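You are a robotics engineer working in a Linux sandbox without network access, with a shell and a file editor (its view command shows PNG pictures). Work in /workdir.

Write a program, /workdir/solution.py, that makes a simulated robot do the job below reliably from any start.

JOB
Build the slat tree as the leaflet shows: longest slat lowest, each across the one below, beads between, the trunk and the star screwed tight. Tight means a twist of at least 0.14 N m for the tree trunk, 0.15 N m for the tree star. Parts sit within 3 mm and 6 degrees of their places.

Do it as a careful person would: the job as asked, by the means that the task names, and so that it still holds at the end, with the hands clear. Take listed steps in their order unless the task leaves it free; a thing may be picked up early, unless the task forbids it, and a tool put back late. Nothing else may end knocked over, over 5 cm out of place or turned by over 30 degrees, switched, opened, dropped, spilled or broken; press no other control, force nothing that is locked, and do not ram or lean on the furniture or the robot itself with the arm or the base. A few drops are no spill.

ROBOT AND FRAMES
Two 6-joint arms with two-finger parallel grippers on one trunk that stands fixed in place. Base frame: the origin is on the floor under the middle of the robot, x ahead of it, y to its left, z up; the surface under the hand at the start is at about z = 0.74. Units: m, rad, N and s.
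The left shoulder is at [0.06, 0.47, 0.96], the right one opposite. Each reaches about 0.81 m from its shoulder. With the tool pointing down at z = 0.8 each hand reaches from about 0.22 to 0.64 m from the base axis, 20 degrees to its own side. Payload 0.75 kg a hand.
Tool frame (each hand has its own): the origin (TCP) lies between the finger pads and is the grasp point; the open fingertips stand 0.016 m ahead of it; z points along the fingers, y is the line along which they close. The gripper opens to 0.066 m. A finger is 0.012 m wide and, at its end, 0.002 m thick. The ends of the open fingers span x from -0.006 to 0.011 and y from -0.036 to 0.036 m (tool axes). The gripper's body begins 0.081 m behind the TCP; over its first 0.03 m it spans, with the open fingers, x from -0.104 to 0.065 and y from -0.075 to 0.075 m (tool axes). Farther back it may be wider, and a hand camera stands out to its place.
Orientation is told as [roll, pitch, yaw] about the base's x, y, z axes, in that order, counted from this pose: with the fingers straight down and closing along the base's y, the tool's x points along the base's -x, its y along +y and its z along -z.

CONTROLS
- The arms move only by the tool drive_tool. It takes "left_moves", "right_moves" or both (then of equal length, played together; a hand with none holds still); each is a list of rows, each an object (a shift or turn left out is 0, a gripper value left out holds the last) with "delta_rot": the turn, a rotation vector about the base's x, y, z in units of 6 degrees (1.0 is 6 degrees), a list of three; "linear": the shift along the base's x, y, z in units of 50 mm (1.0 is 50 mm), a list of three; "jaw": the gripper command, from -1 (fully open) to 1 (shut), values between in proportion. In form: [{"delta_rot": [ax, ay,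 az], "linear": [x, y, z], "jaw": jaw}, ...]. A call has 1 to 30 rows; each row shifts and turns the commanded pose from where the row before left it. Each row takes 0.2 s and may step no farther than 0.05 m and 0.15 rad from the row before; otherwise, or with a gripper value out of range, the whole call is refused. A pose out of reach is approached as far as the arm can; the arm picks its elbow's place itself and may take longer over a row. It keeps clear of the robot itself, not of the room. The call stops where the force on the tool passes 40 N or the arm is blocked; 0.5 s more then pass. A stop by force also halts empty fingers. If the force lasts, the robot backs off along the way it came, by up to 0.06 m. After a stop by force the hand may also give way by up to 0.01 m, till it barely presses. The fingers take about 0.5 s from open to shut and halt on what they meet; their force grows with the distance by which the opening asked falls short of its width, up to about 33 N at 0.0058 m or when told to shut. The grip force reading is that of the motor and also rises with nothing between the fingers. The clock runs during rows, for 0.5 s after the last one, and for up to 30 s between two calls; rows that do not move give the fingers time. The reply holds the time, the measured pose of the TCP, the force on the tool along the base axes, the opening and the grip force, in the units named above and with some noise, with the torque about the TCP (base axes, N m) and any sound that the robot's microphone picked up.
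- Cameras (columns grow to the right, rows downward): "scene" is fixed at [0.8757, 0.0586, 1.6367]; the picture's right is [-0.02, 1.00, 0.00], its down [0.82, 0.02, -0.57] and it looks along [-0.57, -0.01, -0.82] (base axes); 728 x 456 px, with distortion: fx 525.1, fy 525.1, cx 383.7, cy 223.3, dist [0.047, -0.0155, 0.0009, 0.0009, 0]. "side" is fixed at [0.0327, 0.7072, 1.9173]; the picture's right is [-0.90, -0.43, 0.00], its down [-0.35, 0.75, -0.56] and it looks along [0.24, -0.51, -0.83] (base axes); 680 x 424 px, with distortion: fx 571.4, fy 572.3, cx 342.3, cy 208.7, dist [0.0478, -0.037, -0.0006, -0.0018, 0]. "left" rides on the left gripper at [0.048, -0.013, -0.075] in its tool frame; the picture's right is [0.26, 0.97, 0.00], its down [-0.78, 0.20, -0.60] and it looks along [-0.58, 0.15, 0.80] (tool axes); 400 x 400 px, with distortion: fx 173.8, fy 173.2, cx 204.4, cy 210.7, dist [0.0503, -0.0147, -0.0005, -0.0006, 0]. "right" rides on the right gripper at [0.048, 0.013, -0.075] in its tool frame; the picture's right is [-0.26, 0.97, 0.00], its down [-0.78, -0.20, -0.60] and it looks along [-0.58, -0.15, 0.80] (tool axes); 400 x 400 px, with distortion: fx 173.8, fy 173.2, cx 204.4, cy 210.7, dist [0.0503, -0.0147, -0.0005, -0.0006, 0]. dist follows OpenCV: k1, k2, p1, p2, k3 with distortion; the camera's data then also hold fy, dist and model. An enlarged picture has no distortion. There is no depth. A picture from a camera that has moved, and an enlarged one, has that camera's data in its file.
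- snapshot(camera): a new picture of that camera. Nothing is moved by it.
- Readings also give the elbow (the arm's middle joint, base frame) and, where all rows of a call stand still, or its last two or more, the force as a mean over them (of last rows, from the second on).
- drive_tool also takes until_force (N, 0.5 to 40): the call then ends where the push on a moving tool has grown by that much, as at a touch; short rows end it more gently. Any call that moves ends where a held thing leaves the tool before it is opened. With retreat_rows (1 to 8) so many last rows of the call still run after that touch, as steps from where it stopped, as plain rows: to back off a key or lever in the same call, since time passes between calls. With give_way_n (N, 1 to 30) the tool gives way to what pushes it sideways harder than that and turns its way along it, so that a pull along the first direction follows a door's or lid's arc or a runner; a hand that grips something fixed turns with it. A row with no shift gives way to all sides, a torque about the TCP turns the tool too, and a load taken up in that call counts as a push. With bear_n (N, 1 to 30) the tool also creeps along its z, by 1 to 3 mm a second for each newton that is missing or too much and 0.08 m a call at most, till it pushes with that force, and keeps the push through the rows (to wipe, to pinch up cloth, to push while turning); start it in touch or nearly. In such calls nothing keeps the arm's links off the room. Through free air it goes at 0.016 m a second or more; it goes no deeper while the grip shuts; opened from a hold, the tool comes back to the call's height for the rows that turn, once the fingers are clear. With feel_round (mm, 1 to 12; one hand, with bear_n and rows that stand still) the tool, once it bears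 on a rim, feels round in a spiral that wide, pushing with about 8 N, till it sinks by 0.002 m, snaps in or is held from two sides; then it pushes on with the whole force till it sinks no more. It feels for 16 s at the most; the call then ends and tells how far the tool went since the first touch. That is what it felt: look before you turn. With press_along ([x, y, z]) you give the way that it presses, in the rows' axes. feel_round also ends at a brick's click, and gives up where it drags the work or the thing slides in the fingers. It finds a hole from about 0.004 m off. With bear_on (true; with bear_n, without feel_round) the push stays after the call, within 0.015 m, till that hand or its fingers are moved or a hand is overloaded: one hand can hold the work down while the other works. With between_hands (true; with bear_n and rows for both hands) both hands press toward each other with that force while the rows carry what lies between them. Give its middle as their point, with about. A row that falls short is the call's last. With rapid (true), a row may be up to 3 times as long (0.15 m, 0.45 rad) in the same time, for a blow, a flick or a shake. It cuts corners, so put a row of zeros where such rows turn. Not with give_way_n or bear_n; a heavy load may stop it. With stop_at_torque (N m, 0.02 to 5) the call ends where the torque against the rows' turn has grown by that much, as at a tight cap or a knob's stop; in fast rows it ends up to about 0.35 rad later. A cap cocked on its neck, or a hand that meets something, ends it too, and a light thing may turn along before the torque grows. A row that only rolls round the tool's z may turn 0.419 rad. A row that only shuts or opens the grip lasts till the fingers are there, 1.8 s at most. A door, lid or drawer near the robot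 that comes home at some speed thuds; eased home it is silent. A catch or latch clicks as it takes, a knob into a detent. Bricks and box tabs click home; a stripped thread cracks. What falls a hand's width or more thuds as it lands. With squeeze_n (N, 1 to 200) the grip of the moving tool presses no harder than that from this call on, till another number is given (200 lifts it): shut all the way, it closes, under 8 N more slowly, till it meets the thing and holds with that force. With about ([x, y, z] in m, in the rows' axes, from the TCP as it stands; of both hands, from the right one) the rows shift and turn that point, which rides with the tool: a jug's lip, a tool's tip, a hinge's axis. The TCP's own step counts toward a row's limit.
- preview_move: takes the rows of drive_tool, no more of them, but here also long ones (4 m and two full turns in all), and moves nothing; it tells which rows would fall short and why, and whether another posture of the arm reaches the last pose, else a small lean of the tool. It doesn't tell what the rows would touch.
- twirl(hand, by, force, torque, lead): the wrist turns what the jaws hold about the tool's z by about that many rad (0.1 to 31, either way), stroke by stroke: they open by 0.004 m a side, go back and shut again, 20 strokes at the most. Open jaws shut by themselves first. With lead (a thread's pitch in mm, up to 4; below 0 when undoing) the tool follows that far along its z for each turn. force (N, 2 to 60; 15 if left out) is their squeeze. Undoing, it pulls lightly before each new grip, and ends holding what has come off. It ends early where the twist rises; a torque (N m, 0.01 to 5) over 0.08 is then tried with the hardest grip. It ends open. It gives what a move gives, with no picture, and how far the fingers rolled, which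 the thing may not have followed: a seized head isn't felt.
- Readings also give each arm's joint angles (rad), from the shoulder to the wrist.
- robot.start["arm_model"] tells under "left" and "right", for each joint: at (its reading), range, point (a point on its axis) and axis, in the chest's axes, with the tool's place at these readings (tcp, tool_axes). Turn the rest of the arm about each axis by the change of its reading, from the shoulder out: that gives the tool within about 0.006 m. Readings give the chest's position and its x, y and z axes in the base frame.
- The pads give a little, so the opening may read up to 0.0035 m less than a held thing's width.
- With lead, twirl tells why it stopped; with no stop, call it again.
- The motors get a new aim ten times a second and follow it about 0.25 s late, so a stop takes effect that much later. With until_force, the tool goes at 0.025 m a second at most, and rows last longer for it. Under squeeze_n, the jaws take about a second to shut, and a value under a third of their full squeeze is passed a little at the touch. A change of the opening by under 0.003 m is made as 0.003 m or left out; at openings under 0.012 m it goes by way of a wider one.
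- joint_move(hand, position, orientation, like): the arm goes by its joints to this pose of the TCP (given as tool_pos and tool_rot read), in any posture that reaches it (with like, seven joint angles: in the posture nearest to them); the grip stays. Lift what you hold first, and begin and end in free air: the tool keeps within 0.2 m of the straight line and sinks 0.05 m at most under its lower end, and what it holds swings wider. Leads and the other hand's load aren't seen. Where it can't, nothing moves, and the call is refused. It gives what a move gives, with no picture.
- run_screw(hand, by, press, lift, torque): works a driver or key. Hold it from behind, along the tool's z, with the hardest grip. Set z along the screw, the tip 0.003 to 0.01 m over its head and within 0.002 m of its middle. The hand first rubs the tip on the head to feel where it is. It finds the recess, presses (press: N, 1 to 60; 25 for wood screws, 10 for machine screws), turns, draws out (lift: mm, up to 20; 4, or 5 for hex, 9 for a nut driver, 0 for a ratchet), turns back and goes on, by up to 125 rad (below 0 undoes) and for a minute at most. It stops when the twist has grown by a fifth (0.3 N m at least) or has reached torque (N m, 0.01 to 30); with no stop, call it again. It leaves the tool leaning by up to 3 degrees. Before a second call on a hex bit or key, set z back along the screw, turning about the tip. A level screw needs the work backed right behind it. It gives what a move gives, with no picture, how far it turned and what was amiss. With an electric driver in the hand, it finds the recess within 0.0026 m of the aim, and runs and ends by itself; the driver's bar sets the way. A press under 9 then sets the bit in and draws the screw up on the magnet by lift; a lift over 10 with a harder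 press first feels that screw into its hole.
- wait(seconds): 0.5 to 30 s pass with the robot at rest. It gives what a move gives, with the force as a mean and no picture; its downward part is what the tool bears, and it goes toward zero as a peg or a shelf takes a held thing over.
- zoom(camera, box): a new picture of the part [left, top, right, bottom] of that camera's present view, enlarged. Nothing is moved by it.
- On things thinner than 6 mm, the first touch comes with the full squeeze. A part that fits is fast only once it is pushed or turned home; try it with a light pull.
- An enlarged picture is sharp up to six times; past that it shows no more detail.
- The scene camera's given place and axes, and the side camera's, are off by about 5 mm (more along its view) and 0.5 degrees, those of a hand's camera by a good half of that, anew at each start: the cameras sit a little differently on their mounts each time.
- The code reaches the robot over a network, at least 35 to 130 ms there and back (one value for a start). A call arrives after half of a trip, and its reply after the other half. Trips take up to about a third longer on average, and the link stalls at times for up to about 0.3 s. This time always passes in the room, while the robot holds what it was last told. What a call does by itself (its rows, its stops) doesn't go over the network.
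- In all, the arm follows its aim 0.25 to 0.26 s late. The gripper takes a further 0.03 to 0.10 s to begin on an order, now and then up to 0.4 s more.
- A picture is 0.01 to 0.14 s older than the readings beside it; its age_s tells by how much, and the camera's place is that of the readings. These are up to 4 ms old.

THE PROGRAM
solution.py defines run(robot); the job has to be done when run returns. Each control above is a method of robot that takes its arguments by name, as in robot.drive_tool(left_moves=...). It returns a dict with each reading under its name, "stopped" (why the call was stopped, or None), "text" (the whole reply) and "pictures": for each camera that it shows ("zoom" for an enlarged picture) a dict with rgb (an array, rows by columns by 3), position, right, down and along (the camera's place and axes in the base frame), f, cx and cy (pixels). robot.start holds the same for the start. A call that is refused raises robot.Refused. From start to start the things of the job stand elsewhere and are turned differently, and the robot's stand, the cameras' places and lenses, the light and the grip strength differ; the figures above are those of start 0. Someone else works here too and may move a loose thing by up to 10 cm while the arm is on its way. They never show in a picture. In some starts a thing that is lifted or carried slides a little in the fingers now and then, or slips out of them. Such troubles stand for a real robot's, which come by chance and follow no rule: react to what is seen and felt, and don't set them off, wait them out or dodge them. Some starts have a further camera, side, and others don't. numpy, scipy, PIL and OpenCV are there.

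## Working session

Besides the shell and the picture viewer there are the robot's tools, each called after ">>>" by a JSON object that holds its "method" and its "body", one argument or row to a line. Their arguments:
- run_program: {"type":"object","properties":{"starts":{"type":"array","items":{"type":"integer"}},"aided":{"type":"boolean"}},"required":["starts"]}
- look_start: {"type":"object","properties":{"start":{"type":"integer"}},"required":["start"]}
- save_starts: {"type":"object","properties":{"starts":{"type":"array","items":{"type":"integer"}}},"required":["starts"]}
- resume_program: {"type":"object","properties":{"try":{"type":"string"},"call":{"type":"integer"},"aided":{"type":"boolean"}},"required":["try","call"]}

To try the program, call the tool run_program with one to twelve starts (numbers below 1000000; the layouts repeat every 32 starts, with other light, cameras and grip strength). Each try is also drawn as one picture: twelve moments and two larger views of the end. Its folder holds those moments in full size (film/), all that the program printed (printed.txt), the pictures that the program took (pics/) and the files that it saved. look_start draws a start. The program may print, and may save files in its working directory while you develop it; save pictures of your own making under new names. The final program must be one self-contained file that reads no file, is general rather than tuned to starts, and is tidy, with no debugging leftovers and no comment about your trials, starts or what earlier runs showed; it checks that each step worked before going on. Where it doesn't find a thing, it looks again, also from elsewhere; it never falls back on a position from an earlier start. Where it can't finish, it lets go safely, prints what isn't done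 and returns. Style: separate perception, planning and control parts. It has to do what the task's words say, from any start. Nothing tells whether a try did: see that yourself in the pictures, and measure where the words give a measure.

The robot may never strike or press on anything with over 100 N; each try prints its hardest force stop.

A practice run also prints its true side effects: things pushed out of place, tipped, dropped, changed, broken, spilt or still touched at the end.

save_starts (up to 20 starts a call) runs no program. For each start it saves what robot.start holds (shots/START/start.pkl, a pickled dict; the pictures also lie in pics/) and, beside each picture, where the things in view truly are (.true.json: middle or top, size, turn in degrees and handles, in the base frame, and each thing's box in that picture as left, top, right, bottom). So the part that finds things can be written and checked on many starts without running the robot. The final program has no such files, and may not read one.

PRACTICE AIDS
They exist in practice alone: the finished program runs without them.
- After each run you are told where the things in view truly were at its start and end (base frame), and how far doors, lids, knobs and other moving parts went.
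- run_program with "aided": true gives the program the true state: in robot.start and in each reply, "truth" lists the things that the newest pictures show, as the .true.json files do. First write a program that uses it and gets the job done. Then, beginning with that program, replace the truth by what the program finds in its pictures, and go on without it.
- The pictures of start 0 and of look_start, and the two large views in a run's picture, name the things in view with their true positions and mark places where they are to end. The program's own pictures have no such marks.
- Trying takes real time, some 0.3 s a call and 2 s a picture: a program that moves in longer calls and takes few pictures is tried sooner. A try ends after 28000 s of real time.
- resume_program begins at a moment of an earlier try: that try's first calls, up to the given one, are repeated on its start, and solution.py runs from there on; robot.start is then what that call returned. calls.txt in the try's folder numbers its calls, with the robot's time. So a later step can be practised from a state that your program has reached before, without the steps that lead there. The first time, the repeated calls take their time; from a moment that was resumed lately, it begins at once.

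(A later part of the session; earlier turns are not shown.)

```bash
cd /workdir; wc -l src/*.py dev/*.py; cat src/10_geometry.py src/20_shapes.py
```

```text
  144 src/10_geometry.py
  104 src/20_shapes.py
  267 src/30_estimate.py
  234 src/32_filter.py
   48 src/34_hand.py
   37 dev/base0.py
    9 dev/cam0.py
   31 dev/col.py
   34 dev/err1.py
   19 dev/fr.py
   24 dev/fr2.py
   16 dev/kin0.py
   28 dev/lib.py
   17 dev/mont.py
   27 dev/ortho.py
   28 dev/t1.py
   66 dev/vis0.py
   17 dev/vw.py
 1150 total
"""Builds the slat tree: trunk on the base, six crossed slats with beads between, star on top.

Parts of this file:
  geometry    rigid motions and the arms' kinematics
  shapes      models of the kit's parts and of the hands
  perception  one filter that fits those models to pictures; it also calibrates arms and cameras
  planning    clearances, grasps, places and paths
  control     moving and gripping with a soft, sticky arm
  job         the leaflet's steps, each with its check
"""
import cv2
import numpy as np
from scipy.spatial import ConvexHull
from scipy.spatial.transform import Rotation

# ======================================================================================
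# Geometry
# ======================================================================================

MM = 0.001
DEG = np.pi / 180
UP = np.array([0.0, 0.0, 1.0])
POINTING_DOWN = np.diag([-1.0, 1.0, -1.0])


def norm(v):
    return float(np.linalg.norm(v))


def unit(v):
    return np.asarray(v, float) / max(norm(v), 1e-12)


def wrap(angle, period=2 * np.pi):
    return (angle + period / 2) % period - period / 2


def turn(vector):
    return Rotation.from_rotvec(vector).as_matrix()


def turn_vector(matrix):
    return Rotation.from_matrix(matrix).as_rotvec()


def turn_x(a):
    return np.array([[1, 0, 0], [0, np.cos(a), -np.sin(a)], [0, np.sin(a), np.cos(a)]])


def turn_y(a):
    return np.array([[np.cos(a), 0, np.sin(a)], [0, 1, 0], [-np.sin(a), 0, np.cos(a)]])


def turn_z(a):
    return np.array([[np.cos(a), -np.sin(a), 0], [np.sin(a), np.cos(a), 0], [0, 0, 1]])


def frame(place=(0, 0, 0), axes=None):
    pose = np.eye(4)
    pose[:3, 3] = place
    if axes is not None:
        pose[:3, :3] = axes
    return pose


def inverse(pose):
    return frame(-pose[:3, :3].T @ pose[:3, 3], pose[:3, :3].T)


def carry(pose, points):
    return np.asarray(points, float) @ pose[:3, :3].T + pose[:3, 3]


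def shifted(pose, shift):
    return frame(pose[:3, 3] + shift, pose[:3, :3])


def heading(pose):
    """Direction of the pose's x axis seen from above."""
    return float(np.arctan2(pose[1, 0], pose[0, 0]))


def slant(pose):
    """Angle between the pose's z axis and the vertical."""
    return float(np.arccos(min(1.0, abs(pose[2, 2]))))


def adjoint(pose):
    """Takes a twist (shift, turn) in the pose's own axes to one about the base's origin."""
    axes = pose[:3, :3]
    return np.block([[axes, np.cross(pose[:3, 3], axes.T).T], [np.zeros((3, 3)), axes]])


def tool_axes(yaw, lean):
    """Tool axes whose fingers point down and, by the lean, forward along the yaw."""
    return turn_z(yaw) @ turn_y(-lean) @ POINTING_DOWN


class Chain:
    """One arm as azimuth, shoulder, elbow, forearm roll, wrist pitch and wrist roll."""

    TO_TOOL = np.array([[0.0, 0, 1], [0, 1, 0], [-1, 0, 0]])

    def __init__(self, model, chest):
        points = carry(chest, model['point'])
        self.shoulder = points[1]
        self.upper = norm(points[3] - points[1])
        self.fore = norm(points[5] - points[3])
        self.hand = norm(carry(chest, model['tcp']) - points[5])

    def links(self, q):
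        """Places of the elbow and the wrist, the six joint axes and the tool's pose."""
        a = turn_z(q[0]) @ turn_y(q[1])
        b = a @ turn_y(q[2])
        c = b @ turn_x(q[3]) @ turn_y(q[4])
        elbow = self.shoulder + self.upper * a[:, 0]
        wrist = elbow + self.fore * b[:, 0]
        axes = np.array([UP, a[:, 1], a[:, 1], b[:, 0], c[:, 1], c[:, 0]])
        return elbow, wrist, axes, frame(wrist + self.hand * c[:, 0], c @ turn_x(q[5]) @ self.TO_TOOL)

    def pose(self, q):
        return self.links(q)[3]

    def twists(self, q):
        elbow, wrist, axes, _ = self.links(q)
        points = np.array([self.shoulder, self.shoulder, elbow, wrist, wrist, wrist])
        return np.vstack([np.cross(points, axes).T, axes.T])

    def wrist(self, pose):
        return pose[:3, 3] - self.hand * pose[:3, 2]

    def stretch(self, pose):
        return norm(self.wrist(pose) - self.shoulder)

    def joints(self, pose):
        d = self.wrist(pose) - self.shoulder
        span, a, b = norm(d), self.upper, self.fore
        azimuth = np.arctan2(d[1], d[0])
        rise = np.arctan2(d[2], np.hypot(d[0], d[1])) + np.arccos(min(1, (a * a + span ** 2 - b * b) / (2 * a * span)))
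        bend = np.pi - np.arccos(max(-1, (a * a + b * b - span ** 2) / (2 * a * b)))
        m = (turn_z(azimuth) @ turn_y(bend - rise)).T @ pose[:3, :3] @ self.TO_TOOL.T
        return np.array([azimuth, -rise, bend, np.arctan2(m[1, 0], -m[2, 0]),
                         np.arccos(np.clip(m[0, 0], -1, 1)), np.arctan2(m[0, 1], m[0, 2])])


# ======================================================================================
# Shapes. A part's origin is the middle of its underside, with z along its hole.
# ======================================================================================

TABLE_Z = 0.74
BASE_RADIUS, BASE_HEIGHT, STUD_TOP = 47 * MM, 25 * MM, 37 * MM
COLLAR_RADIUS, COLLAR_HEIGHT, ROD_RADIUS, TRUNK_HEIGHT = 13 * MM, 30 * MM, 3 * MM, 186 * MM
SLAT_LENGTHS = [190 * MM, 165 * MM, 140 * MM, 115 * MM, 90 * MM, 65 * MM]
SLAT_WIDTH, SLAT_HEIGHT = 24 * MM, 11 * MM
BEAD_RADIUS, BEAD_HEIGHT = 10.5 * MM, 15 * MM
STAR_HEIGHT, STAR_RADIUS, STAR_THICKNESS = 67 * MM, 28 * MM, 12 * MM
TRUNK_SEAT, STAR_SEAT = 5 * MM, 8 * MM      # floors of the holder's two pockets
POCKET_OFFSET = 40 * MM
FINGERTIP = 16 * MM                         # ahead of the TCP
FULL_GAP = 66 * MM


class Solid:
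    """A convex piece of a thing. Its outline is looked for in pictures unless paint is None."""

    def __init__(self, points, paint, coarse=None):
        self.points, self.paint = np.asarray(points, float), paint
        self.coarse = self.points if coarse is None else coarse
        self.planes = np.unique(ConvexHull(self.coarse).equations.round(6), axis=0)
        self.middle = (self.coarse.min(0) + self.coarse.max(0)) / 2
        self.radius = np.linalg.norm(self.coarse - self.middle, axis=1).max()


class Rim:
    """A circular edge within a thing's outline, seen only from the side that it faces."""

    def __init__(self, radius, z, paint, facing=1):
        self.points, self.paint, self.facing = rings([(radius, z)], 48), paint, facing
        self.middle, self.radius = np.array([0, 0, z]), radius


def rings(profile, count):
    a = np.arange(count) * 2 * np.pi / count
    return np.concatenate([np.c_[r * np.cos(a), r * np.sin(a), np.full(count, z)] for r, z in profile])


def lathe(profile_mm, paint):
    profile = np.array(profile_mm) * MM
    return Solid(rings(profile, 48), paint, rings(profile, 12))


def box(low_mm, high_mm, paint=None):
    ends = np.array([low_mm, high_mm]) * MM
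    return Solid([[x, y, z] for x in ends[:, 0] for y in ends[:, 1] for z in ends[:, 2]], paint)


def slat_shape(length):
    layers = []
    for z, inset in ((0, 0.7), (0.7, 0), (10.3, 0), (11, 0.7)):
        end, side = length / 2 - 1.41 * inset * MM, SLAT_WIDTH / 2 - inset * MM
        corners = [(end, 0), (end - side, side), (side - end, side), (-end, 0), (side - end, -side), (end - side, -side)]
        layers.append(np.c_[corners, np.full(6, z * MM)])
    return [Solid(np.concatenate(layers), 'green'),
            Rim(3.75 * MM, 10.2 * MM, 'hole'), Rim(3.75 * MM, 0.8 * MM, 'hole', -1)]


def bead_shape():
    return [lathe([(7.5, 0), (9.8, 2.2), (10.5, 5), (10.5, 10), (9.8, 12.8), (7.5, 15)], 'red'),
            Rim(3.75 * MM, 14.2 * MM, 'hole'), Rim(3.75 * MM, 0.8 * MM, 'hole', -1)]


def base_shape():
    return [lathe([(47, 0), (46, 23), (44, 25)], 'stone'), lathe([(4, 25), (4, 36), (3, 37)], 'yellow')]


def trunk_shape():
    return [lathe([(12, 0), (13, 1), (13, 29), (12, 30)], 'brown'),
            lathe([(3, 30), (3, 185), (2, 186)], 'yellow')]


def star_shape():
    middle = np.array([0, STAR_HEIGHT - STAR_RADIUS])
    pieces = [lathe([(11, 0), (11, 10), (5.5, 26)], 'yellow')]
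    for k in range(5):
        corners = [middle + r * np.array([np.sin(a), np.cos(a)]) for r, a in
                   ((0, 0), (0.48 * STAR_RADIUS, (72 * k - 36) * DEG), (STAR_RADIUS, 72 * k * DEG),
                    (0.48 * STAR_RADIUS, (72 * k + 36) * DEG))]
        pieces.append(Solid([[x, s * STAR_THICKNESS / 2, z] for x, z in corners for s in (-1, 1)], 'yellow'))
    return pieces


def holder_shape():
    return [box((-75, -30, 0), (75, 30, 16), 'wood')]


def finger_shape(side):
    """A finger in tool axes, with its pad on the plane y = 0."""
    corners = [(-6, 0, 16), (6, 0, 16), (-6, 2, 16), (6, 2, 16), (-30, 0, -50), (30, 0, -50),
               (-30, 20, -50), (30, 20, -50), (-22, 0, -81), (22, 0, -81), (-22, 25, -81), (22, 25, -81)]
    return [Solid(np.array(corners) * [MM, side * MM, MM], None)]


# Balls (x, y, z, radius) in tool axes: the finger rail, the wrist, the bracket and the camera.
PALM_BALLS = MM * np.array(
    [(x, y, -96, 17) for x in (-15, 15) for y in (-60, -36, -12, 12, 36, 60)]
    + [(0, 0, z, 32) for z in (-125, -150, -175, -200)]
    + [(-45, 0, -125, 20), (-80, -10, -110, 25), (-80, 10, -110, 25), (53, -13, -80, 13), (53, 13, -80, 13)], float)
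```

```bash
cd /workdir; cat src/30_estimate.py
```

```text
# ======================================================================================
# Perception, 1: frames whose poses are estimated, and pictures
# ======================================================================================


class Node:
    """A rigid frame. Its error is a twist in its own axes, held in the filter's columns."""

    def __init__(self, columns, local, parent=None):
        self.columns, self.local, self.parent = columns, local, parent

    def pose(self):
        return self.local if self.parent is None else self.parent.pose() @ self.local

    def place(self):
        return self.pose()[:3, 3].copy()

    def twists(self, size):
        """How the frame moves with each of the filter's errors."""
        result = np.zeros((6, size)) if self.parent is None else self.parent.twists(size)
        if self.columns is not None:
            result[:, self.columns] = adjoint(self.pose())
        return result

    def value(self):
        return self.local

    def assign(self, value, error):
        self.local = value @ frame(error[:3], turn(error[3:]))


class ArmNode(Node):
    """The tool's true pose: the joints as read, plus their offsets and their sag under gravity."""

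    SPREAD = np.r_[np.array([1.5, 2, 2.5, 3, 3, 4]) * DEG, np.array([1, 1, 0.5]) * DEG, [1 * MM] * 3]

    def __init__(self, columns, chain):
        super().__init__(columns, np.zeros(len(self.SPREAD)))
        self.chain, self.read, self.cache = chain, None, (None, None)

    @staticmethod
    def influence(q):
        result = np.hstack([np.eye(6), np.zeros((6, 3))])
        forearm = np.cos(q[1] + q[2])
        tool = forearm * np.cos(q[4]) - np.sin(q[1] + q[2]) * np.sin(q[4]) * np.cos(q[3])
        result[1, 6] = 0.7 * np.cos(q[1]) + 0.5 * forearm + 0.1 * tool - 0.8
        result[2, 7] = forearm + 0.2 * tool - 0.9
        result[4, 8] = tool
        return result

    def true_pose(self, q):
        return shifted(self.chain.pose(q + self.influence(q) @ self.local[:9]), self.local[9:])

    def joints_for(self, pose):
        """The readings at which the tool truly has this pose."""
        q = self.chain.joints(shifted(pose, -self.local[9:]))
        return q - self.influence(q - self.local[:6]) @ self.local[:9]

    def pose(self):
        key = self.read.tobytes() + self.local.tobytes()
        if key != self.cache[0]:
            self.cache = key, self.true_pose(self.read)
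        return self.cache[1]

    def twists(self, size):
        result, influence = np.zeros((6, size)), self.influence(self.read)
        joints = self.chain.twists(self.read + influence @ self.local[:9])
        result[:, self.columns] = np.hstack([joints @ influence, np.eye(6)[:, :3]])
        return result

    def assign(self, value, error):
        self.local = value + error


class Thing(Node):
    def __init__(self, kind, shape, columns, local, parent=None, length=0.0):
        super().__init__(columns, local, parent)
        self.kind, self.shape, self.length = kind, shape, length
        self.solids = [piece for piece in shape if isinstance(piece, Solid)]


def sample(image, pixels):
    """Bilinear samples of an image at an array of (column, row)."""
    flat = np.ascontiguousarray(pixels, np.float32).reshape(-1, 2)
    rows = -(-max(len(flat), 1) // 1000)
    padded = np.zeros((rows * 1000, 2), np.float32)
    padded[:len(flat)] = flat
    values = cv2.remap(image, padded.reshape(rows, 1000, 2), None, cv2.INTER_LINEAR, borderMode=cv2.BORDER_REPLICATE)
    return values.reshape((-1,) + image.shape[2:])[:len(flat)].reshape(pixels.shape[:-1] + image.shape[2:])


def given_pose(picture):
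    left, _, right = np.linalg.svd(np.array([picture['right'], picture['down'], picture['along']], float).T)
    return frame(picture['position'], left @ right)


def white_of(rgb):
    """A camera's colour cast, from the bright and nearly grey pixels."""
    pixels = rgb[::2, ::2].reshape(-1, 3).astype(float)
    grey = pixels[(pixels.max(1) > 110) & (pixels.max(1) < 250) & (pixels.min(1) > 0.75 * pixels.max(1))]
    if len(grey) < 300:
        return np.array([1.05, 1.0, 0.92])
    white = np.median(grey, axis=0)
    return white / white[1]


class Lens:
    def __init__(self, picture):
        self.focal = np.array([picture['f'], picture.get('fy') or picture['f']], float)
        self.centre = np.array([picture['cx'], picture['cy']], float)
        self.distortion = picture.get('dist')
        self.size = np.array(picture['rgb'].shape[1::-1])

    def pixels(self, points):
        """Pixels of points that are given in the camera's axes."""
        depth = np.maximum(points[..., 2], 1e-3)
        x, y = points[..., 0] / depth, points[..., 1] / depth
        if self.distortion is not None:
            k1, k2, p1, p2, k3 = self.distortion
            r2 = np.minimum(x * x + y * y, 3.0)
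            gain = 1 + k1 * r2 + k2 * r2 ** 2 + k3 * r2 ** 3
            x, y = x * gain + 2 * p1 * x * y + p2 * (r2 + 2 * x * x), y * gain + p1 * (r2 + 2 * y * y) + 2 * p2 * x * y
        return np.clip(np.stack([x, y], -1) * self.focal + self.centre, -2e4, 2e4)

    def rays(self, pixels):
        pixels = np.asarray(pixels, float)
        rays = np.concatenate([(pixels - self.centre) / self.focal, np.ones(pixels.shape[:-1] + (1,))], -1)
        for _ in range(5):
            rays[..., :2] += (pixels - self.pixels(rays)) / self.focal
        return rays

    def shows(self, pixels, border=0):
        return ((pixels >= border) & (pixels <= self.size - 1 - border)).all(-1)


class Camera(Node):
    def __init__(self, name, columns, local, parent, picture):
        super().__init__(columns, local, parent)
        self.name, self.given, self.lens, self.white = name, local, Lens(picture), white_of(picture['rgb'])


class View:
    """A picture, with maps that are about 1 where it has a paint's colour and 0 where it is grey."""

    TINTS = {'green': (-0.5, 1, -0.5), 'red': (1, -0.5, -0.5), 'yellow': (-0.8, 1.8, -1), 'wood': (1, 0, -1)}

    def __init__(self, camera, picture):
        self.camera, self.lens = camera, Lens(picture)
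        self.rgb = (picture['rgb'] / camera.white).astype(np.float32)
        clipped = np.clip((picture['rgb'].min(-1, keepdims=True) - 225) / 25.0, 0, 1).astype(np.float32)
        self.rgb += clipped * (self.rgb[..., 1:2] - self.rgb)
        self.smooth = cv2.GaussianBlur(self.rgb, (0, 0), 0.7)
        red, green, blue = np.moveaxis(np.log(self.smooth + 6), -1, 0)
        a, b = red - green, green - blue
        yellow = np.minimum((b - 1.1 * a) / 0.55, (a + 0.08) / 0.2)
        self.maps = {'green': np.minimum(-a / 0.28, (b + 0.08) / 0.3), 'red': (a - np.abs(b)) / 0.6, 'yellow': yellow,
                     'wood': np.minimum(np.minimum(a / 0.22, b / 0.27), np.minimum(1.3 - 1.5 * yellow, 2 - 5 * (a - b))),
                     'stone': np.minimum(1.3 - 6 * np.hypot(a, b), (green - 3.3) / 0.8)}
        self.maps['brown'] = np.minimum(np.minimum(a / 0.4, b / 0.3), 2 - 3.5 * (a - b))
        self.maps = {paint: np.clip(values, 0, 1) for paint, values in self.maps.items()}

    def pixels(self, points):
        return self.lens.pixels(carry(inverse(self.camera.pose()), points))

    def slopes(self, points):
        """Pixels per metre, as an array of points by 2 by 3."""
        steps = self.pixels(points[:, None] + 1e-5 * np.vstack([np.eye(3), np.zeros(3)]))
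        return ((steps[:, :3] - steps[:, 3:]) / 1e-5).transpose(0, 2, 1)

    def on_level(self, pixels, z):
        """Where the rays through pixels meet a height; far away for those that never do."""
        pose = self.camera.pose()
        rays = self.lens.rays(pixels) @ pose[:3, :3].T
        return pose[:3, 3] + rays * ((z - pose[2, 3]) / np.minimum(rays[..., 2], -1e-3))[..., None]

    def paint(self, name, pixels):
        return sample(self.maps[name], pixels)

    def find_edges(self, paint, pixels, normals, reach):
        """For outline points: how far along its normal the picture has each edge, and whether it has one."""
        steps = np.arange(-np.ceil(reach.max()) - 3, np.ceil(reach.max()) + 3.1, 0.5)
        lines = pixels[:, None] + normals[:, None] * steps[None, :, None]
        rows, inner = np.arange(len(pixels)), np.arange(6, len(steps) - 7)
        nearness = np.where(np.abs(steps[inner]) <= reach[:, None], np.exp(-(steps[inner] / reach[:, None]) ** 2), 0)
        if paint in self.TINTS:
            painted = self.paint(paint, lines) > 0.5
            score = nearness * (painted[:, inner] & ~painted[:, inner + 1] & ~painted[:, inner + 4])
            best = inner[score.argmax(1)]
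            tint = sample(self.rgb, lines[rows[:, None], best[:, None] + np.arange(-6, 7)]) @ np.array(self.TINTS[paint])
            peak = tint[:, :7].argmax(1)
            inside, outside = tint[rows, peak], tint[:, 10:].mean(1)
            cover = np.clip((tint - outside[:, None]) / np.maximum(inside - outside, 1)[:, None], 0, 1)
            cover[np.arange(13) < peak[:, None]] = 1
            offset = steps[best - 6] + 0.5 * (cover.sum(1) - 0.5)
            found = (score.max(1) > 0) & (inside - outside > 4)
        else:
            colours = sample(self.smooth, lines)
            change = colours[:, 2:] - colours[:, :-2]
            level = colours[:, 1:-1].mean(-1) + 25
            strength = (change.mean(-1) if paint in ('hole', 'black') else np.linalg.norm(change, axis=-1) / 1.7) / level
            here, before, after = strength[:, inner - 1], strength[:, inner - 2], strength[:, inner]
            good = (here >= before) & (here > after) & (here > (0.012 if paint == 'stone' else 0.03))
            if paint in self.maps:
                good &= self.paint(paint, lines[:, inner - 4]) > 0.5
            score = nearness * good * np.sqrt(np.maximum(here, 0))
            k = score.argmax(1)
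            here, before, after = here[rows, k], before[rows, k], after[rows, k]
            offset = steps[inner[k]] + 0.25 * (after - before) / np.maximum(2 * here - before - after, 1e-9)
            found = score.max(1) > 0
        return offset, found & self.lens.shows(pixels + normals * offset[:, None], 3)


def outline(view, thing, piece, count=90):
    """Points on a piece's outline (in the thing's axes) and their outward normals in the picture."""
    nothing = np.zeros((0, 3)), np.zeros((0, 2))
    to_camera = inverse(view.camera.pose()) @ thing.pose()
    points, seen = piece.points, carry(to_camera, piece.points)
    if seen[:, 2].max() < 0.02:
        return nothing
    if isinstance(piece, Rim):
        eye = inverse(to_camera)[:3, 3] - piece.middle
        if piece.facing * eye[2] < 0.4 * norm(eye) or piece.radius * view.lens.focal[0] < 5 * norm(eye):
            return nothing
    if seen[:, 2].min() < 0.015:
        front = seen[:, 2] >= 0.015
        a, b = np.meshgrid(np.flatnonzero(front), np.flatnonzero(~front))
        share = ((seen[a, 2] - 0.015) / (seen[a, 2] - seen[b, 2]))[..., None]
        points = np.vstack([points[front], (points[a] * (1 - share) + points[b] * share).reshape(-1, 3)])
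        seen = carry(to_camera, points)
    flat = seen[:, :2] / seen[:, 2:] * view.lens.focal + view.lens.centre
    if (flat.max(0) < 0).any() or (flat.min(0) > view.lens.size).any():
        return nothing
    a = cv2.convexHull(flat.astype(np.float32), returnPoints=False)[:, 0]
    b = np.roll(a, -1)
    sides = flat[b] - flat[a]
    lengths = np.linalg.norm(sides, axis=1) + 1e-9
    ends = np.r_[0, np.cumsum(lengths)]
    along = np.arange(1.0, ends[-1], max(2.0, ends[-1] / 3000))
    k = np.searchsorted(ends, along) - 1
    share = (along - ends[k]) / lengths[k]
    share = (share * seen[a[k], 2] / (share * seen[a[k], 2] + (1 - share) * seen[b[k], 2]))[:, None]
    samples = points[a[k]] * (1 - share) + points[b[k]] * share
    normals = np.c_[sides[k, 1], -sides[k, 0]] / lengths[k, None]
    normals *= np.sign(((flat[a[k]] - flat[a].mean(0)) * normals).sum(1))[:, None]
    keep = np.flatnonzero(view.lens.shows(view.lens.pixels(carry(to_camera, samples)), 4))
    keep = keep[::max(1, len(keep) // count)]
    return samples[keep], normals[keep]


def ray_spans(eye, points, pose, solid, margin):
    """Where the rays from the eye (0) through the points (1) enter and leave a slightly grown solid."""
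    back = inverse(pose)
    start = carry(back, eye)
    rates = (carry(back, points) - start) @ solid.planes[:, :3].T
    room = margin - (solid.planes[:, :3] @ start + solid.planes[:, 3])
    crossing = room / np.where(np.abs(rates) < 1e-12, 1e-12, rates)
    return np.where(rates < 0, crossing, -np.inf).max(1), np.where(rates >= 0, crossing, np.inf).min(1)


def ray_gaps(eye, points, middles):
    """For each ray and each of some places: how near it passes, and where along it."""
    rays, towards = points - eye, middles - eye
    along = np.maximum(rays @ towards.T / (rays ** 2).sum(1)[:, None], 0)
    squares = (towards ** 2).sum(1) - along ** 2 * (rays ** 2).sum(1)[:, None]
    return np.sqrt(np.maximum(squares, 0)), along
```

```bash
cd /workdir; cat src/32_filter.py src/34_hand.py; cat dev/lib.py dev/t1.py dev/vw.py
```

```text
# ======================================================================================
# Perception, 2: the filter
# ======================================================================================


def spread(flat=0.0, yaw=0.0, rise=0.0, tilt=0.0):
    """Standard deviations of a twist; flat and rise in mm, yaw and tilt in degrees."""
    return np.array([flat * MM, flat * MM, rise * MM, tilt * DEG, tilt * DEG, yaw * DEG])


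class Trace:
    """The visible part of one piece's outline in one view, and where the picture has it."""

    def __init__(self, thing, piece, points, normals):
        self.thing, self.piece, self.points, self.normals = thing, piece, points, normals
        self.targets = self.found = self.reach = None

    def linearise(self, view, camera_twists):
        """Pixels of the points, and how they move along their normals with the filter's errors."""
        points = carry(self.thing.pose(), self.points)
        slopes = np.einsum('ni,nij->nj', self.normals, view.slopes(points))
        twists = self.thing.twists(camera_twists.shape[1]) - camera_twists
        return view.pixels(points), np.c_[slopes, np.cross(points, slopes)], twists

    def misses(self, view):
        return ((view.pixels(carry(self.thing.pose(), self.points)) - self.targets) * self.normals).sum(1)


class Sighting:
    """How much of a thing's outline a view should show, and which share of that it does."""

    def __init__(self, points=0, matched=0):
        self.points, self.share = points, matched / max(points, 1)
        self.seen = points >= 8 and self.share >= 0.6
        self.missing = points >= 8 and not self.seen


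class Filter:
    """An iterated Kalman filter over the poses of all frames, measured by outline edges."""

    def __init__(self):
        self.nodes, self.things, self.hands = [], [], []
        self.covariance = np.zeros((0, 0))
        self.random = np.random.default_rng(0)

    def allot(self, deviations):
        size = len(self.covariance)
        self.covariance = np.pad(self.covariance, (0, len(deviations)))
        columns = np.arange(size, size + len(deviations))
        self.covariance[columns, columns] = np.square(deviations)
        return columns

    def enter(self, node):
        self.nodes.append(node)
        if isinstance(node, Thing):
            self.things.append(node)
        return node

    def forget(self, thing):
        self.nodes.remove(thing)
        self.things.remove(thing)
        first, count = thing.columns[0], len(thing.columns)
        self.covariance = np.delete(np.delete(self.covariance, thing.columns, 0), thing.columns, 1)
        for node in self.nodes:
            if node.columns[0] > first:
                node.columns = node.columns - count

    def loosen(self, node, deviations):
        self.covariance[node.columns, node.columns] += np.square(deviations)

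    def reset(self, node, local, parent, deviations):
        """Puts a frame somewhere anew, with no memory of what was known about it."""
        node.local, node.parent = local, parent
        self.covariance[node.columns] = 0
        self.covariance[:, node.columns] = 0
        self.loosen(node, deviations)

    def attach(self, thing, parent, deviations):
        """Lets a thing ride with another frame from now on, keeping what is known of its pose."""
        size, pose = len(self.covariance), thing.pose()
        twists = thing.twists(size) - (0 if parent is None else parent.twists(size))
        change = np.eye(size)
        change[thing.columns] = adjoint(inverse(pose)) @ twists
        self.covariance = change @ self.covariance @ change.T
        thing.local, thing.parent = (pose if parent is None else inverse(parent.pose()) @ pose), parent
        self.loosen(thing, deviations)

    def doubt(self, node, other, point):
        """Covariance of the shift of one frame against another at a point."""
        size = len(self.covariance)
        twists = node.twists(size) - (0 if other is None else other.twists(size))
        moves = twists[:3] + np.cross(twists[3:].T, point).T
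        return moves @ self.covariance @ moves.T

    def apply(self, values, error):
        for node, value in zip(self.nodes, values):
            node.assign(value, error[node.columns])

    def traces(self, view, things):
        """The outlines of things in a view, without what is hidden or lies before its own colour."""
        traces = [Trace(thing, piece, *outline(view, thing, piece))
                  for thing in things for piece in thing.shape if piece.paint]
        traces = [trace for trace in traces if len(trace.points)]
        if not traces:
            return []
        owner = np.concatenate([np.full(len(trace.points), k) for k, trace in enumerate(traces)])
        points = np.concatenate([carry(trace.thing.pose(), trace.points) for trace in traces])
        paints = np.array([trace.piece.paint for trace in traces])[owner]
        eye, keep = view.camera.place(), np.ones(len(points), bool)
        for thing in self.things + [finger for hand in self.hands for finger in hand.fingers]:
            pose = thing.pose()
            own = np.array([trace.thing is thing for trace in traces])[owner]
            for solid in thing.solids:
                margin = (1.5 if thing.kind == 'finger' else 0.7) * MM
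                near = ray_gaps(eye, points, carry(pose, solid.middle[None]))[0][:, 0] < solid.radius + 2 * margin
                itself = np.array([trace.piece is solid or isinstance(trace.piece, Rim) for trace in traces])[owner]
                rows = np.flatnonzero(near & keep & ~(own & itself))
                if len(rows):
                    enters, leaves = ray_spans(eye, points[rows], pose, solid, margin)
                    behind = (paints[rows] == solid.paint) & (solid.paint != 'stone')
                    keep[rows[(enters < leaves) & (leaves > 0) & ((enters < 1) | behind)]] = False
        for hand in self.hands:
            if view.camera.parent is not hand.tool:
                balls = hand.body_balls(hand.arm.read)
                gaps, along = ray_gaps(eye, points, balls[:, :3])
                keep &= ~((gaps < balls[:, 3]) & (along < 1)).any(1)
        for k, trace in enumerate(traces):
            trace.points, trace.normals = trace.points[keep[owner == k]], trace.normals[keep[owner == k]]
        return [trace for trace in traces if len(trace.points) >= 3]

    def search(self, view, things):
        """The error, among many likely ones, that lays the outlines best on the picture's colours."""
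        size = len(self.covariance)
        traces = [trace for trace in self.traces(view, things) if trace.piece.paint in View.TINTS]
        if not traces:
            return np.zeros(size)
        camera_twists, probes = view.camera.twists(size), []
        for trace in traces:
            every = max(1, len(trace.points) // 14)
            points = carry(trace.thing.pose(), trace.points[::every])
            slopes = view.slopes(points)
            moves = np.concatenate([slopes, np.cross(points[:, None], slopes)], -1)
            pixels = view.pixels(points)
            probes.append((trace, pixels, trace.normals[::every], moves, trace.thing.twists(size) - camera_twists))
        values, vectors = np.linalg.eigh(self.covariance)
        root = vectors * np.sqrt(np.maximum(values, 0))
        modes = np.concatenate([(moves @ (twists @ root)).reshape(-1, size) for *_, moves, twists in probes])
        _, sizes, directions = np.linalg.svd(modes, full_matrices=False)
        sizes = sizes / np.sqrt(len(modes) / 2)
        count = min(int((sizes > 1.0).sum()), 8)
        if count == 0 or sizes[0] < 2:
            return np.zeros(size)
        basis, best, width = root @ directions[:count].T, np.zeros(count), 1.3
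        for _ in range(4):
            blur = float(np.clip(0.2 * width * sizes[0], 1.0, 12.0))
            maps = {paint: cv2.GaussianBlur(view.maps[paint], (0, 0), blur) for paint in {t.piece.paint for t in traces}}
            tries = best + width * self.random.standard_normal((900, count))
            tries[0] = best
            score = -0.1 * (tries ** 2).sum(1)
            for trace, pixels, normals, moves, twists in probes:
                moved = pixels + np.einsum('nij,sj->sni', moves @ (twists @ basis), tries)
                image = maps[trace.piece.paint]
                contrast = sample(image, moved - blur * normals) - sample(image, moved + 1.5 * blur * normals)
                score += contrast.sum(1)
            best, width = tries[score.argmax()], 0.45 * width
        return basis @ best

    def fit(self, view, things, start):
        """Moves the estimate to the picture's edges. Gives the new covariance and the sightings."""
        size, values = len(self.covariance), [node.value() for node in self.nodes]
        error, covariance = start, self.covariance
        for step in range(6):
            self.apply(values, error)
            traces, camera_twists = self.traces(view, things), view.camera.twists(size)
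            for trace in traces:
                pixels, rows, twists = trace.linearise(view, camera_twists)
                deviation = np.sqrt(np.maximum(((rows @ (twists @ covariance @ twists.T)) * rows).sum(1), 0))
                trace.reach = np.clip(2.5 * deviation + max(2.0, 5 - step), 0, 10 + view.lens.focal[0] / 40)
                offset, trace.found = view.find_edges(trace.piece.paint, pixels, trace.normals, trace.reach)
                trace.targets = pixels + trace.normals * offset[:, None]
            for _ in range(2):
                information, pull = self.normal_equations(view, traces, max(0.0, 1 - step / 4))
                covariance = np.linalg.solve(np.eye(size) + self.covariance @ information, self.covariance)
                error = covariance @ (information @ error - pull)
                self.apply(values, error)
        counts = {thing: np.zeros(2) for thing in things}
        for trace in traces:
            if trace.piece.paint != 'hole':
                close = np.abs(trace.misses(view)) < 1.2 + 1.2 * self.pixel_noise(view, trace)
                counts[trace.thing] += len(close), (close & trace.found).sum()
        return (covariance + covariance.T) / 2, {thing: Sighting(*count) for thing, count in counts.items()}

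    @staticmethod
    def pixel_noise(view, trace):
        """An edge's error in pixels: the picture's own, and the model's tenth of a millimetre."""
        distance = norm(carry(trace.thing.pose(), trace.points.mean(0)) - view.camera.place())
        faint = 1.0 if trace.piece.paint in ('green', 'red', 'yellow', 'black') else 2.0
        return faint * np.hypot(0.35, 0.1 * MM * view.lens.focal[0] / distance)

    def normal_equations(self, view, traces, caution):
        size = len(self.covariance)
        information, pull, camera_twists = np.zeros((size, size)), np.zeros(size), view.camera.twists(size)
        for trace in traces:
            if trace.found.sum() < 3:
                continue
            pixels, rows, twists = trace.linearise(view, camera_twists)
            misses = ((pixels - trace.targets) * trace.normals).sum(1)
            noise = self.pixel_noise(view, trace)
            scale = 1.5 * noise + caution * 0.5 * trace.reach
            weights = trace.found / (1 + (misses / scale) ** 2) ** 2 / (noise + caution * 0.25 * trace.reach) ** 2
            weights *= min(0.5, 20 / len(weights))
            # An outline may also look evenly too thick or too thin; that is estimated and dropped.
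            total, leverage = weights.sum() + 1 / noise ** 2, weights @ rows
            information += twists.T @ (rows.T @ (rows * weights[:, None]) - np.outer(leverage, leverage) / total) @ twists
            pull += twists.T @ (rows.T @ (weights * misses) - leverage * (weights @ misses) / total)
        return information, pull

    def update(self, view, things):
        """Takes in a view. Things that it doesn't show where they should be have no say."""
        values, still = [node.value() for node in self.nodes], np.zeros(len(self.covariance))
        sightings, things = {}, list(things)
        while things:
            covariance, found = self.fit(view, things, self.search(view, things))
            sightings.update(found)
            doubtful = [thing for thing in things if found[thing].points and found[thing].share < 0.6]
            if not doubtful:
                self.covariance = covariance
                break
            self.apply(values, still)
            worst = min(found[thing].share for thing in doubtful)
            things = [thing for thing in things if thing not in doubtful or found[thing].share > max(0.4, worst)]
        return sightings


class HandModel:
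    """What is known of one hand: the arm's errors, the tool, its camera and its fingers."""

    PLAY = spread(0.5, 0.15, 0.5, 0.15)     # what the arm's model leaves unexplained

    def __init__(self, world, name, start):
        chest = frame(start['chest position'], np.array(start['chest axes'], float).T)
        model = start['arm_model'][name]
        self.world, self.name, self.gap = world, name, FULL_GAP
        self.chain = Chain(model, chest)
        self.arm = world.enter(ArmNode(world.allot(ArmNode.SPREAD), self.chain))
        self.tool = world.enter(Node(world.allot(self.PLAY), np.eye(4), self.arm))
        self.fingers = [Thing('finger', finger_shape(side), None, np.eye(4), self.tool) for side in (-1, 1)]
        self.reading = None
        self.take_reply(start)
        picture = start['pictures'][name]
        mount = inverse(self.reading) @ given_pose(picture)
        self.camera = world.enter(Camera(name, world.allot(spread(2.5, 0.4, 3.5, 0.4)), mount, self.tool, picture))

    def take_reply(self, reply):
        axes = Rotation.from_euler('xyz', reply[self.name + '_tool_rot']).as_matrix() @ POINTING_DOWN
        self.take_reading(frame(reply[self.name + '_tool_pos'], axes))
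        self.gap = reply[self.name + '_finger_gap']
        for side, finger in zip((-1, 1), self.fingers):
            finger.local = frame((0, side * self.gap / 2, 0))

    def take_reading(self, reading):
        """The farther the tool has gone, the less is left of what was learnt about its play."""
        if self.reading is not None:
            step = inverse(self.reading) @ reading
            way = max(0.0, norm(step[:3, 3]) + 0.15 * norm(turn_vector(step[:3, :3])) - 0.7 * MM)
            kept, columns = np.exp(-way / 0.12), self.tool.columns
            play = self.tool.local
            self.tool.local = frame(kept * play[:3, 3], turn(kept * turn_vector(play[:3, :3])))
            self.world.covariance[columns] *= kept
            self.world.covariance[:, columns] *= kept
            self.world.loosen(self.tool, self.PLAY * np.sqrt(1 - kept ** 2))
        self.reading, self.arm.read = reading, self.chain.joints(reading)

    def body_balls(self, q):
        """Balls (x, y, z, radius) that fill the arm and the hand without its fingers."""
        elbow, wrist, _, _ = self.chain.links(q)
        share = np.linspace(0, 1, 7)[:, None]
        links = np.vstack([self.chain.shoulder + share * (elbow - self.chain.shoulder), elbow + share * (wrist - elbow)])
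        palm = np.c_[carry(self.arm.true_pose(q), PALM_BALLS[:, :3]), PALM_BALLS[:, 3]]
        return np.vstack([np.c_[links, np.full(len(links), 45 * MM)], palm])

import glob,pickle,sys,numpy as np,cv2
from vw import load,sheet
for _f in sorted(glob.glob('/workdir/src/[1-6]*.py')): exec(compile(open(_f).read(),_f,'exec'))
np.set_printoptions(precision=2,suppress=True,linewidth=200)
def overlay(W,view,things=None,scale=1,fingers=False,gamma=0.75):
    im=(255*np.clip(view.rgb/255,0,1)**gamma).astype(np.uint8)
    if scale!=1: im=cv2.resize(im,None,fx=scale,fy=scale,interpolation=cv2.INTER_CUBIC)
    im=np.ascontiguousarray(im)
    def dot(p,c): cv2.circle(im,tuple(int(v) for v in np.round((p+.5)*scale-.5)),1 if scale>1 or view.lens.focal[0]>400 else 0,c,-1)
    for t in W.traces(view,W.things if things is None else things):
        for p in view.pixels(carry(t.thing.pose(),t.points)): dot(p,(255,0,255) if t.piece.paint!='red' else (0,255,255))
    if fingers:
        for h in W.hands:
            for f in h.fingers:
                for s in f.solids:
                    for p in view.pixels(carry(f.pose(),outline(view,f,s,300)[0])): dot(p,(255,255,0))
    return im
def from_truth(W,truth,flat=0.4,yaw=0.4):
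    for t in truth:
        n=t['name'];z=TABLE_Z;L=0
        if n=='tree slat': L=t['size'][0];k,sh='slat',slat_shape(L)
        elif n=='barrel bead': k,sh='bead',bead_shape()
        elif n=='cast stone base': k,sh='base',base_shape()
        elif n=='tree trunk': k,sh,z='trunk',trunk_shape(),TABLE_Z+TRUNK_SEAT
        elif n=='tree star': k,sh,z='star',star_shape(),TABLE_Z+STAR_SEAT
        elif n=='trunk holder': k,sh='holder',holder_shape()
        else: continue
        W.enter(Thing(k,sh,W.allot(spread(flat,yaw,0.05,0.03)),frame(t['centre'][:2]+[z],turn_z(t['yaw']*DEG)),None,L))
from lib import *
import time
D=load(6);st=D['start'];W=Filter()
H={n:HandModel(W,n,st) for n in('left','right')};W.hands=list(H.values())
C={n:H[n].camera for n in H}
for n in('scene','side'): C[n]=W.enter(Camera(n,W.allot(spread(5,.5,8,.5)),given_pose(st['pictures'][n]),None,st['pictures'][n]))
from_truth(W,st['truth']+[dict(name='trunk holder',centre=[0.607,-0.081,0.748],yaw=-94)])
ims=[]
def see(cam,pic,tag):
    t=time.time()
    if cam in H: H[cam].take_reading(given_pose(pic)@inverse(C[cam].given))
    v=View(C[cam],pic);before=C[cam].pose();S=W.update(v,W.things)
    d=inverse(before)@C[cam].pose()
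    pl=H[cam].tool.local if cam in H else np.eye(4)
    print(cam[:2],tag,'jump %.1fmm %.2fdeg'%(norm(d[:3,3])/MM,norm(turn_vector(d[:3,:3]))/DEG),'play',(pl[:3,3]/MM).round(1),(turn_vector(pl[:3,:3])/DEG),' '.join('%s%d'%(t.kind[:2],min(9,s.share*10)) for t,s in S.items() if s.points>=8),'%.1fs'%(time.time()-t))
    if tag in('sz','nearz'): ims.append((tag,overlay(W,v)))
    if tag=='near': ims.append((tag,overlay(W,v,fingers=True)))
for n in('scene','side','left','right'): see(n,st['pictures'][n],'start')
for run in (6,5):
  for e in load(run)['log']:
    if e['kind']=='move':
        for h in H.values(): h.take_reply(e['r'])
    elif run==6 or e['tag']=='grid': see(e['cam'],e['pic'],e['tag'])
for h in H.values():
    m=inverse(h.camera.given)@h.camera.local
    print(h.name,h.arm.local[:9]/DEG,h.arm.local[9:]/MM,'mount',m[:3,3]/MM,turn_vector(m[:3,:3])/DEG)
    print('  sd',np.sqrt(np.diag(W.covariance))[h.arm.columns[:9]]/DEG,np.sqrt(np.diag(W.covariance))[h.camera.columns[:3]]/MM)
sheet([i for t,i in ims if t!='sz'],cols=3);sheet([i for t,i in ims if t=='sz'][1:],'b.png',cols=2)
import numpy as np, cv2, pickle, glob
from PIL import Image
def load(n):
    d=glob.glob(f'/workdir/runs/{n:03d}_*')[0]
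    return pickle.load(open(d+'/log.pkl','rb'))
def sheet(ims,out='/workdir/dev/a.png',cols=3,size=None,labels=None):
    ims=[np.ascontiguousarray(i) for i in ims]
    if size: ims=[cv2.resize(i,(int(i.shape[1]*size/max(i.shape[:2])),int(i.shape[0]*size/max(i.shape[:2]))),interpolation=cv2.INTER_AREA if max(i.shape[:2])>size else cv2.INTER_CUBIC) for i in ims]
    H=max(i.shape[0] for i in ims);W=max(i.shape[1] for i in ims)
    cols=min(cols,len(ims))
    rows=(len(ims)+cols-1)//cols
    S=np.zeros((rows*H,cols*W,3),np.uint8)
    for k,i in enumerate(ims):
        y,x=(k//cols)*H,(k%cols)*W
        S[y:y+i.shape[0],x:x+i.shape[1]]=i
        if labels: cv2.putText(S,str(labels[k]),(x+3,y+14),0,0.45,(0,255,255),1)
    Image.fromarray(S).save(out)
```

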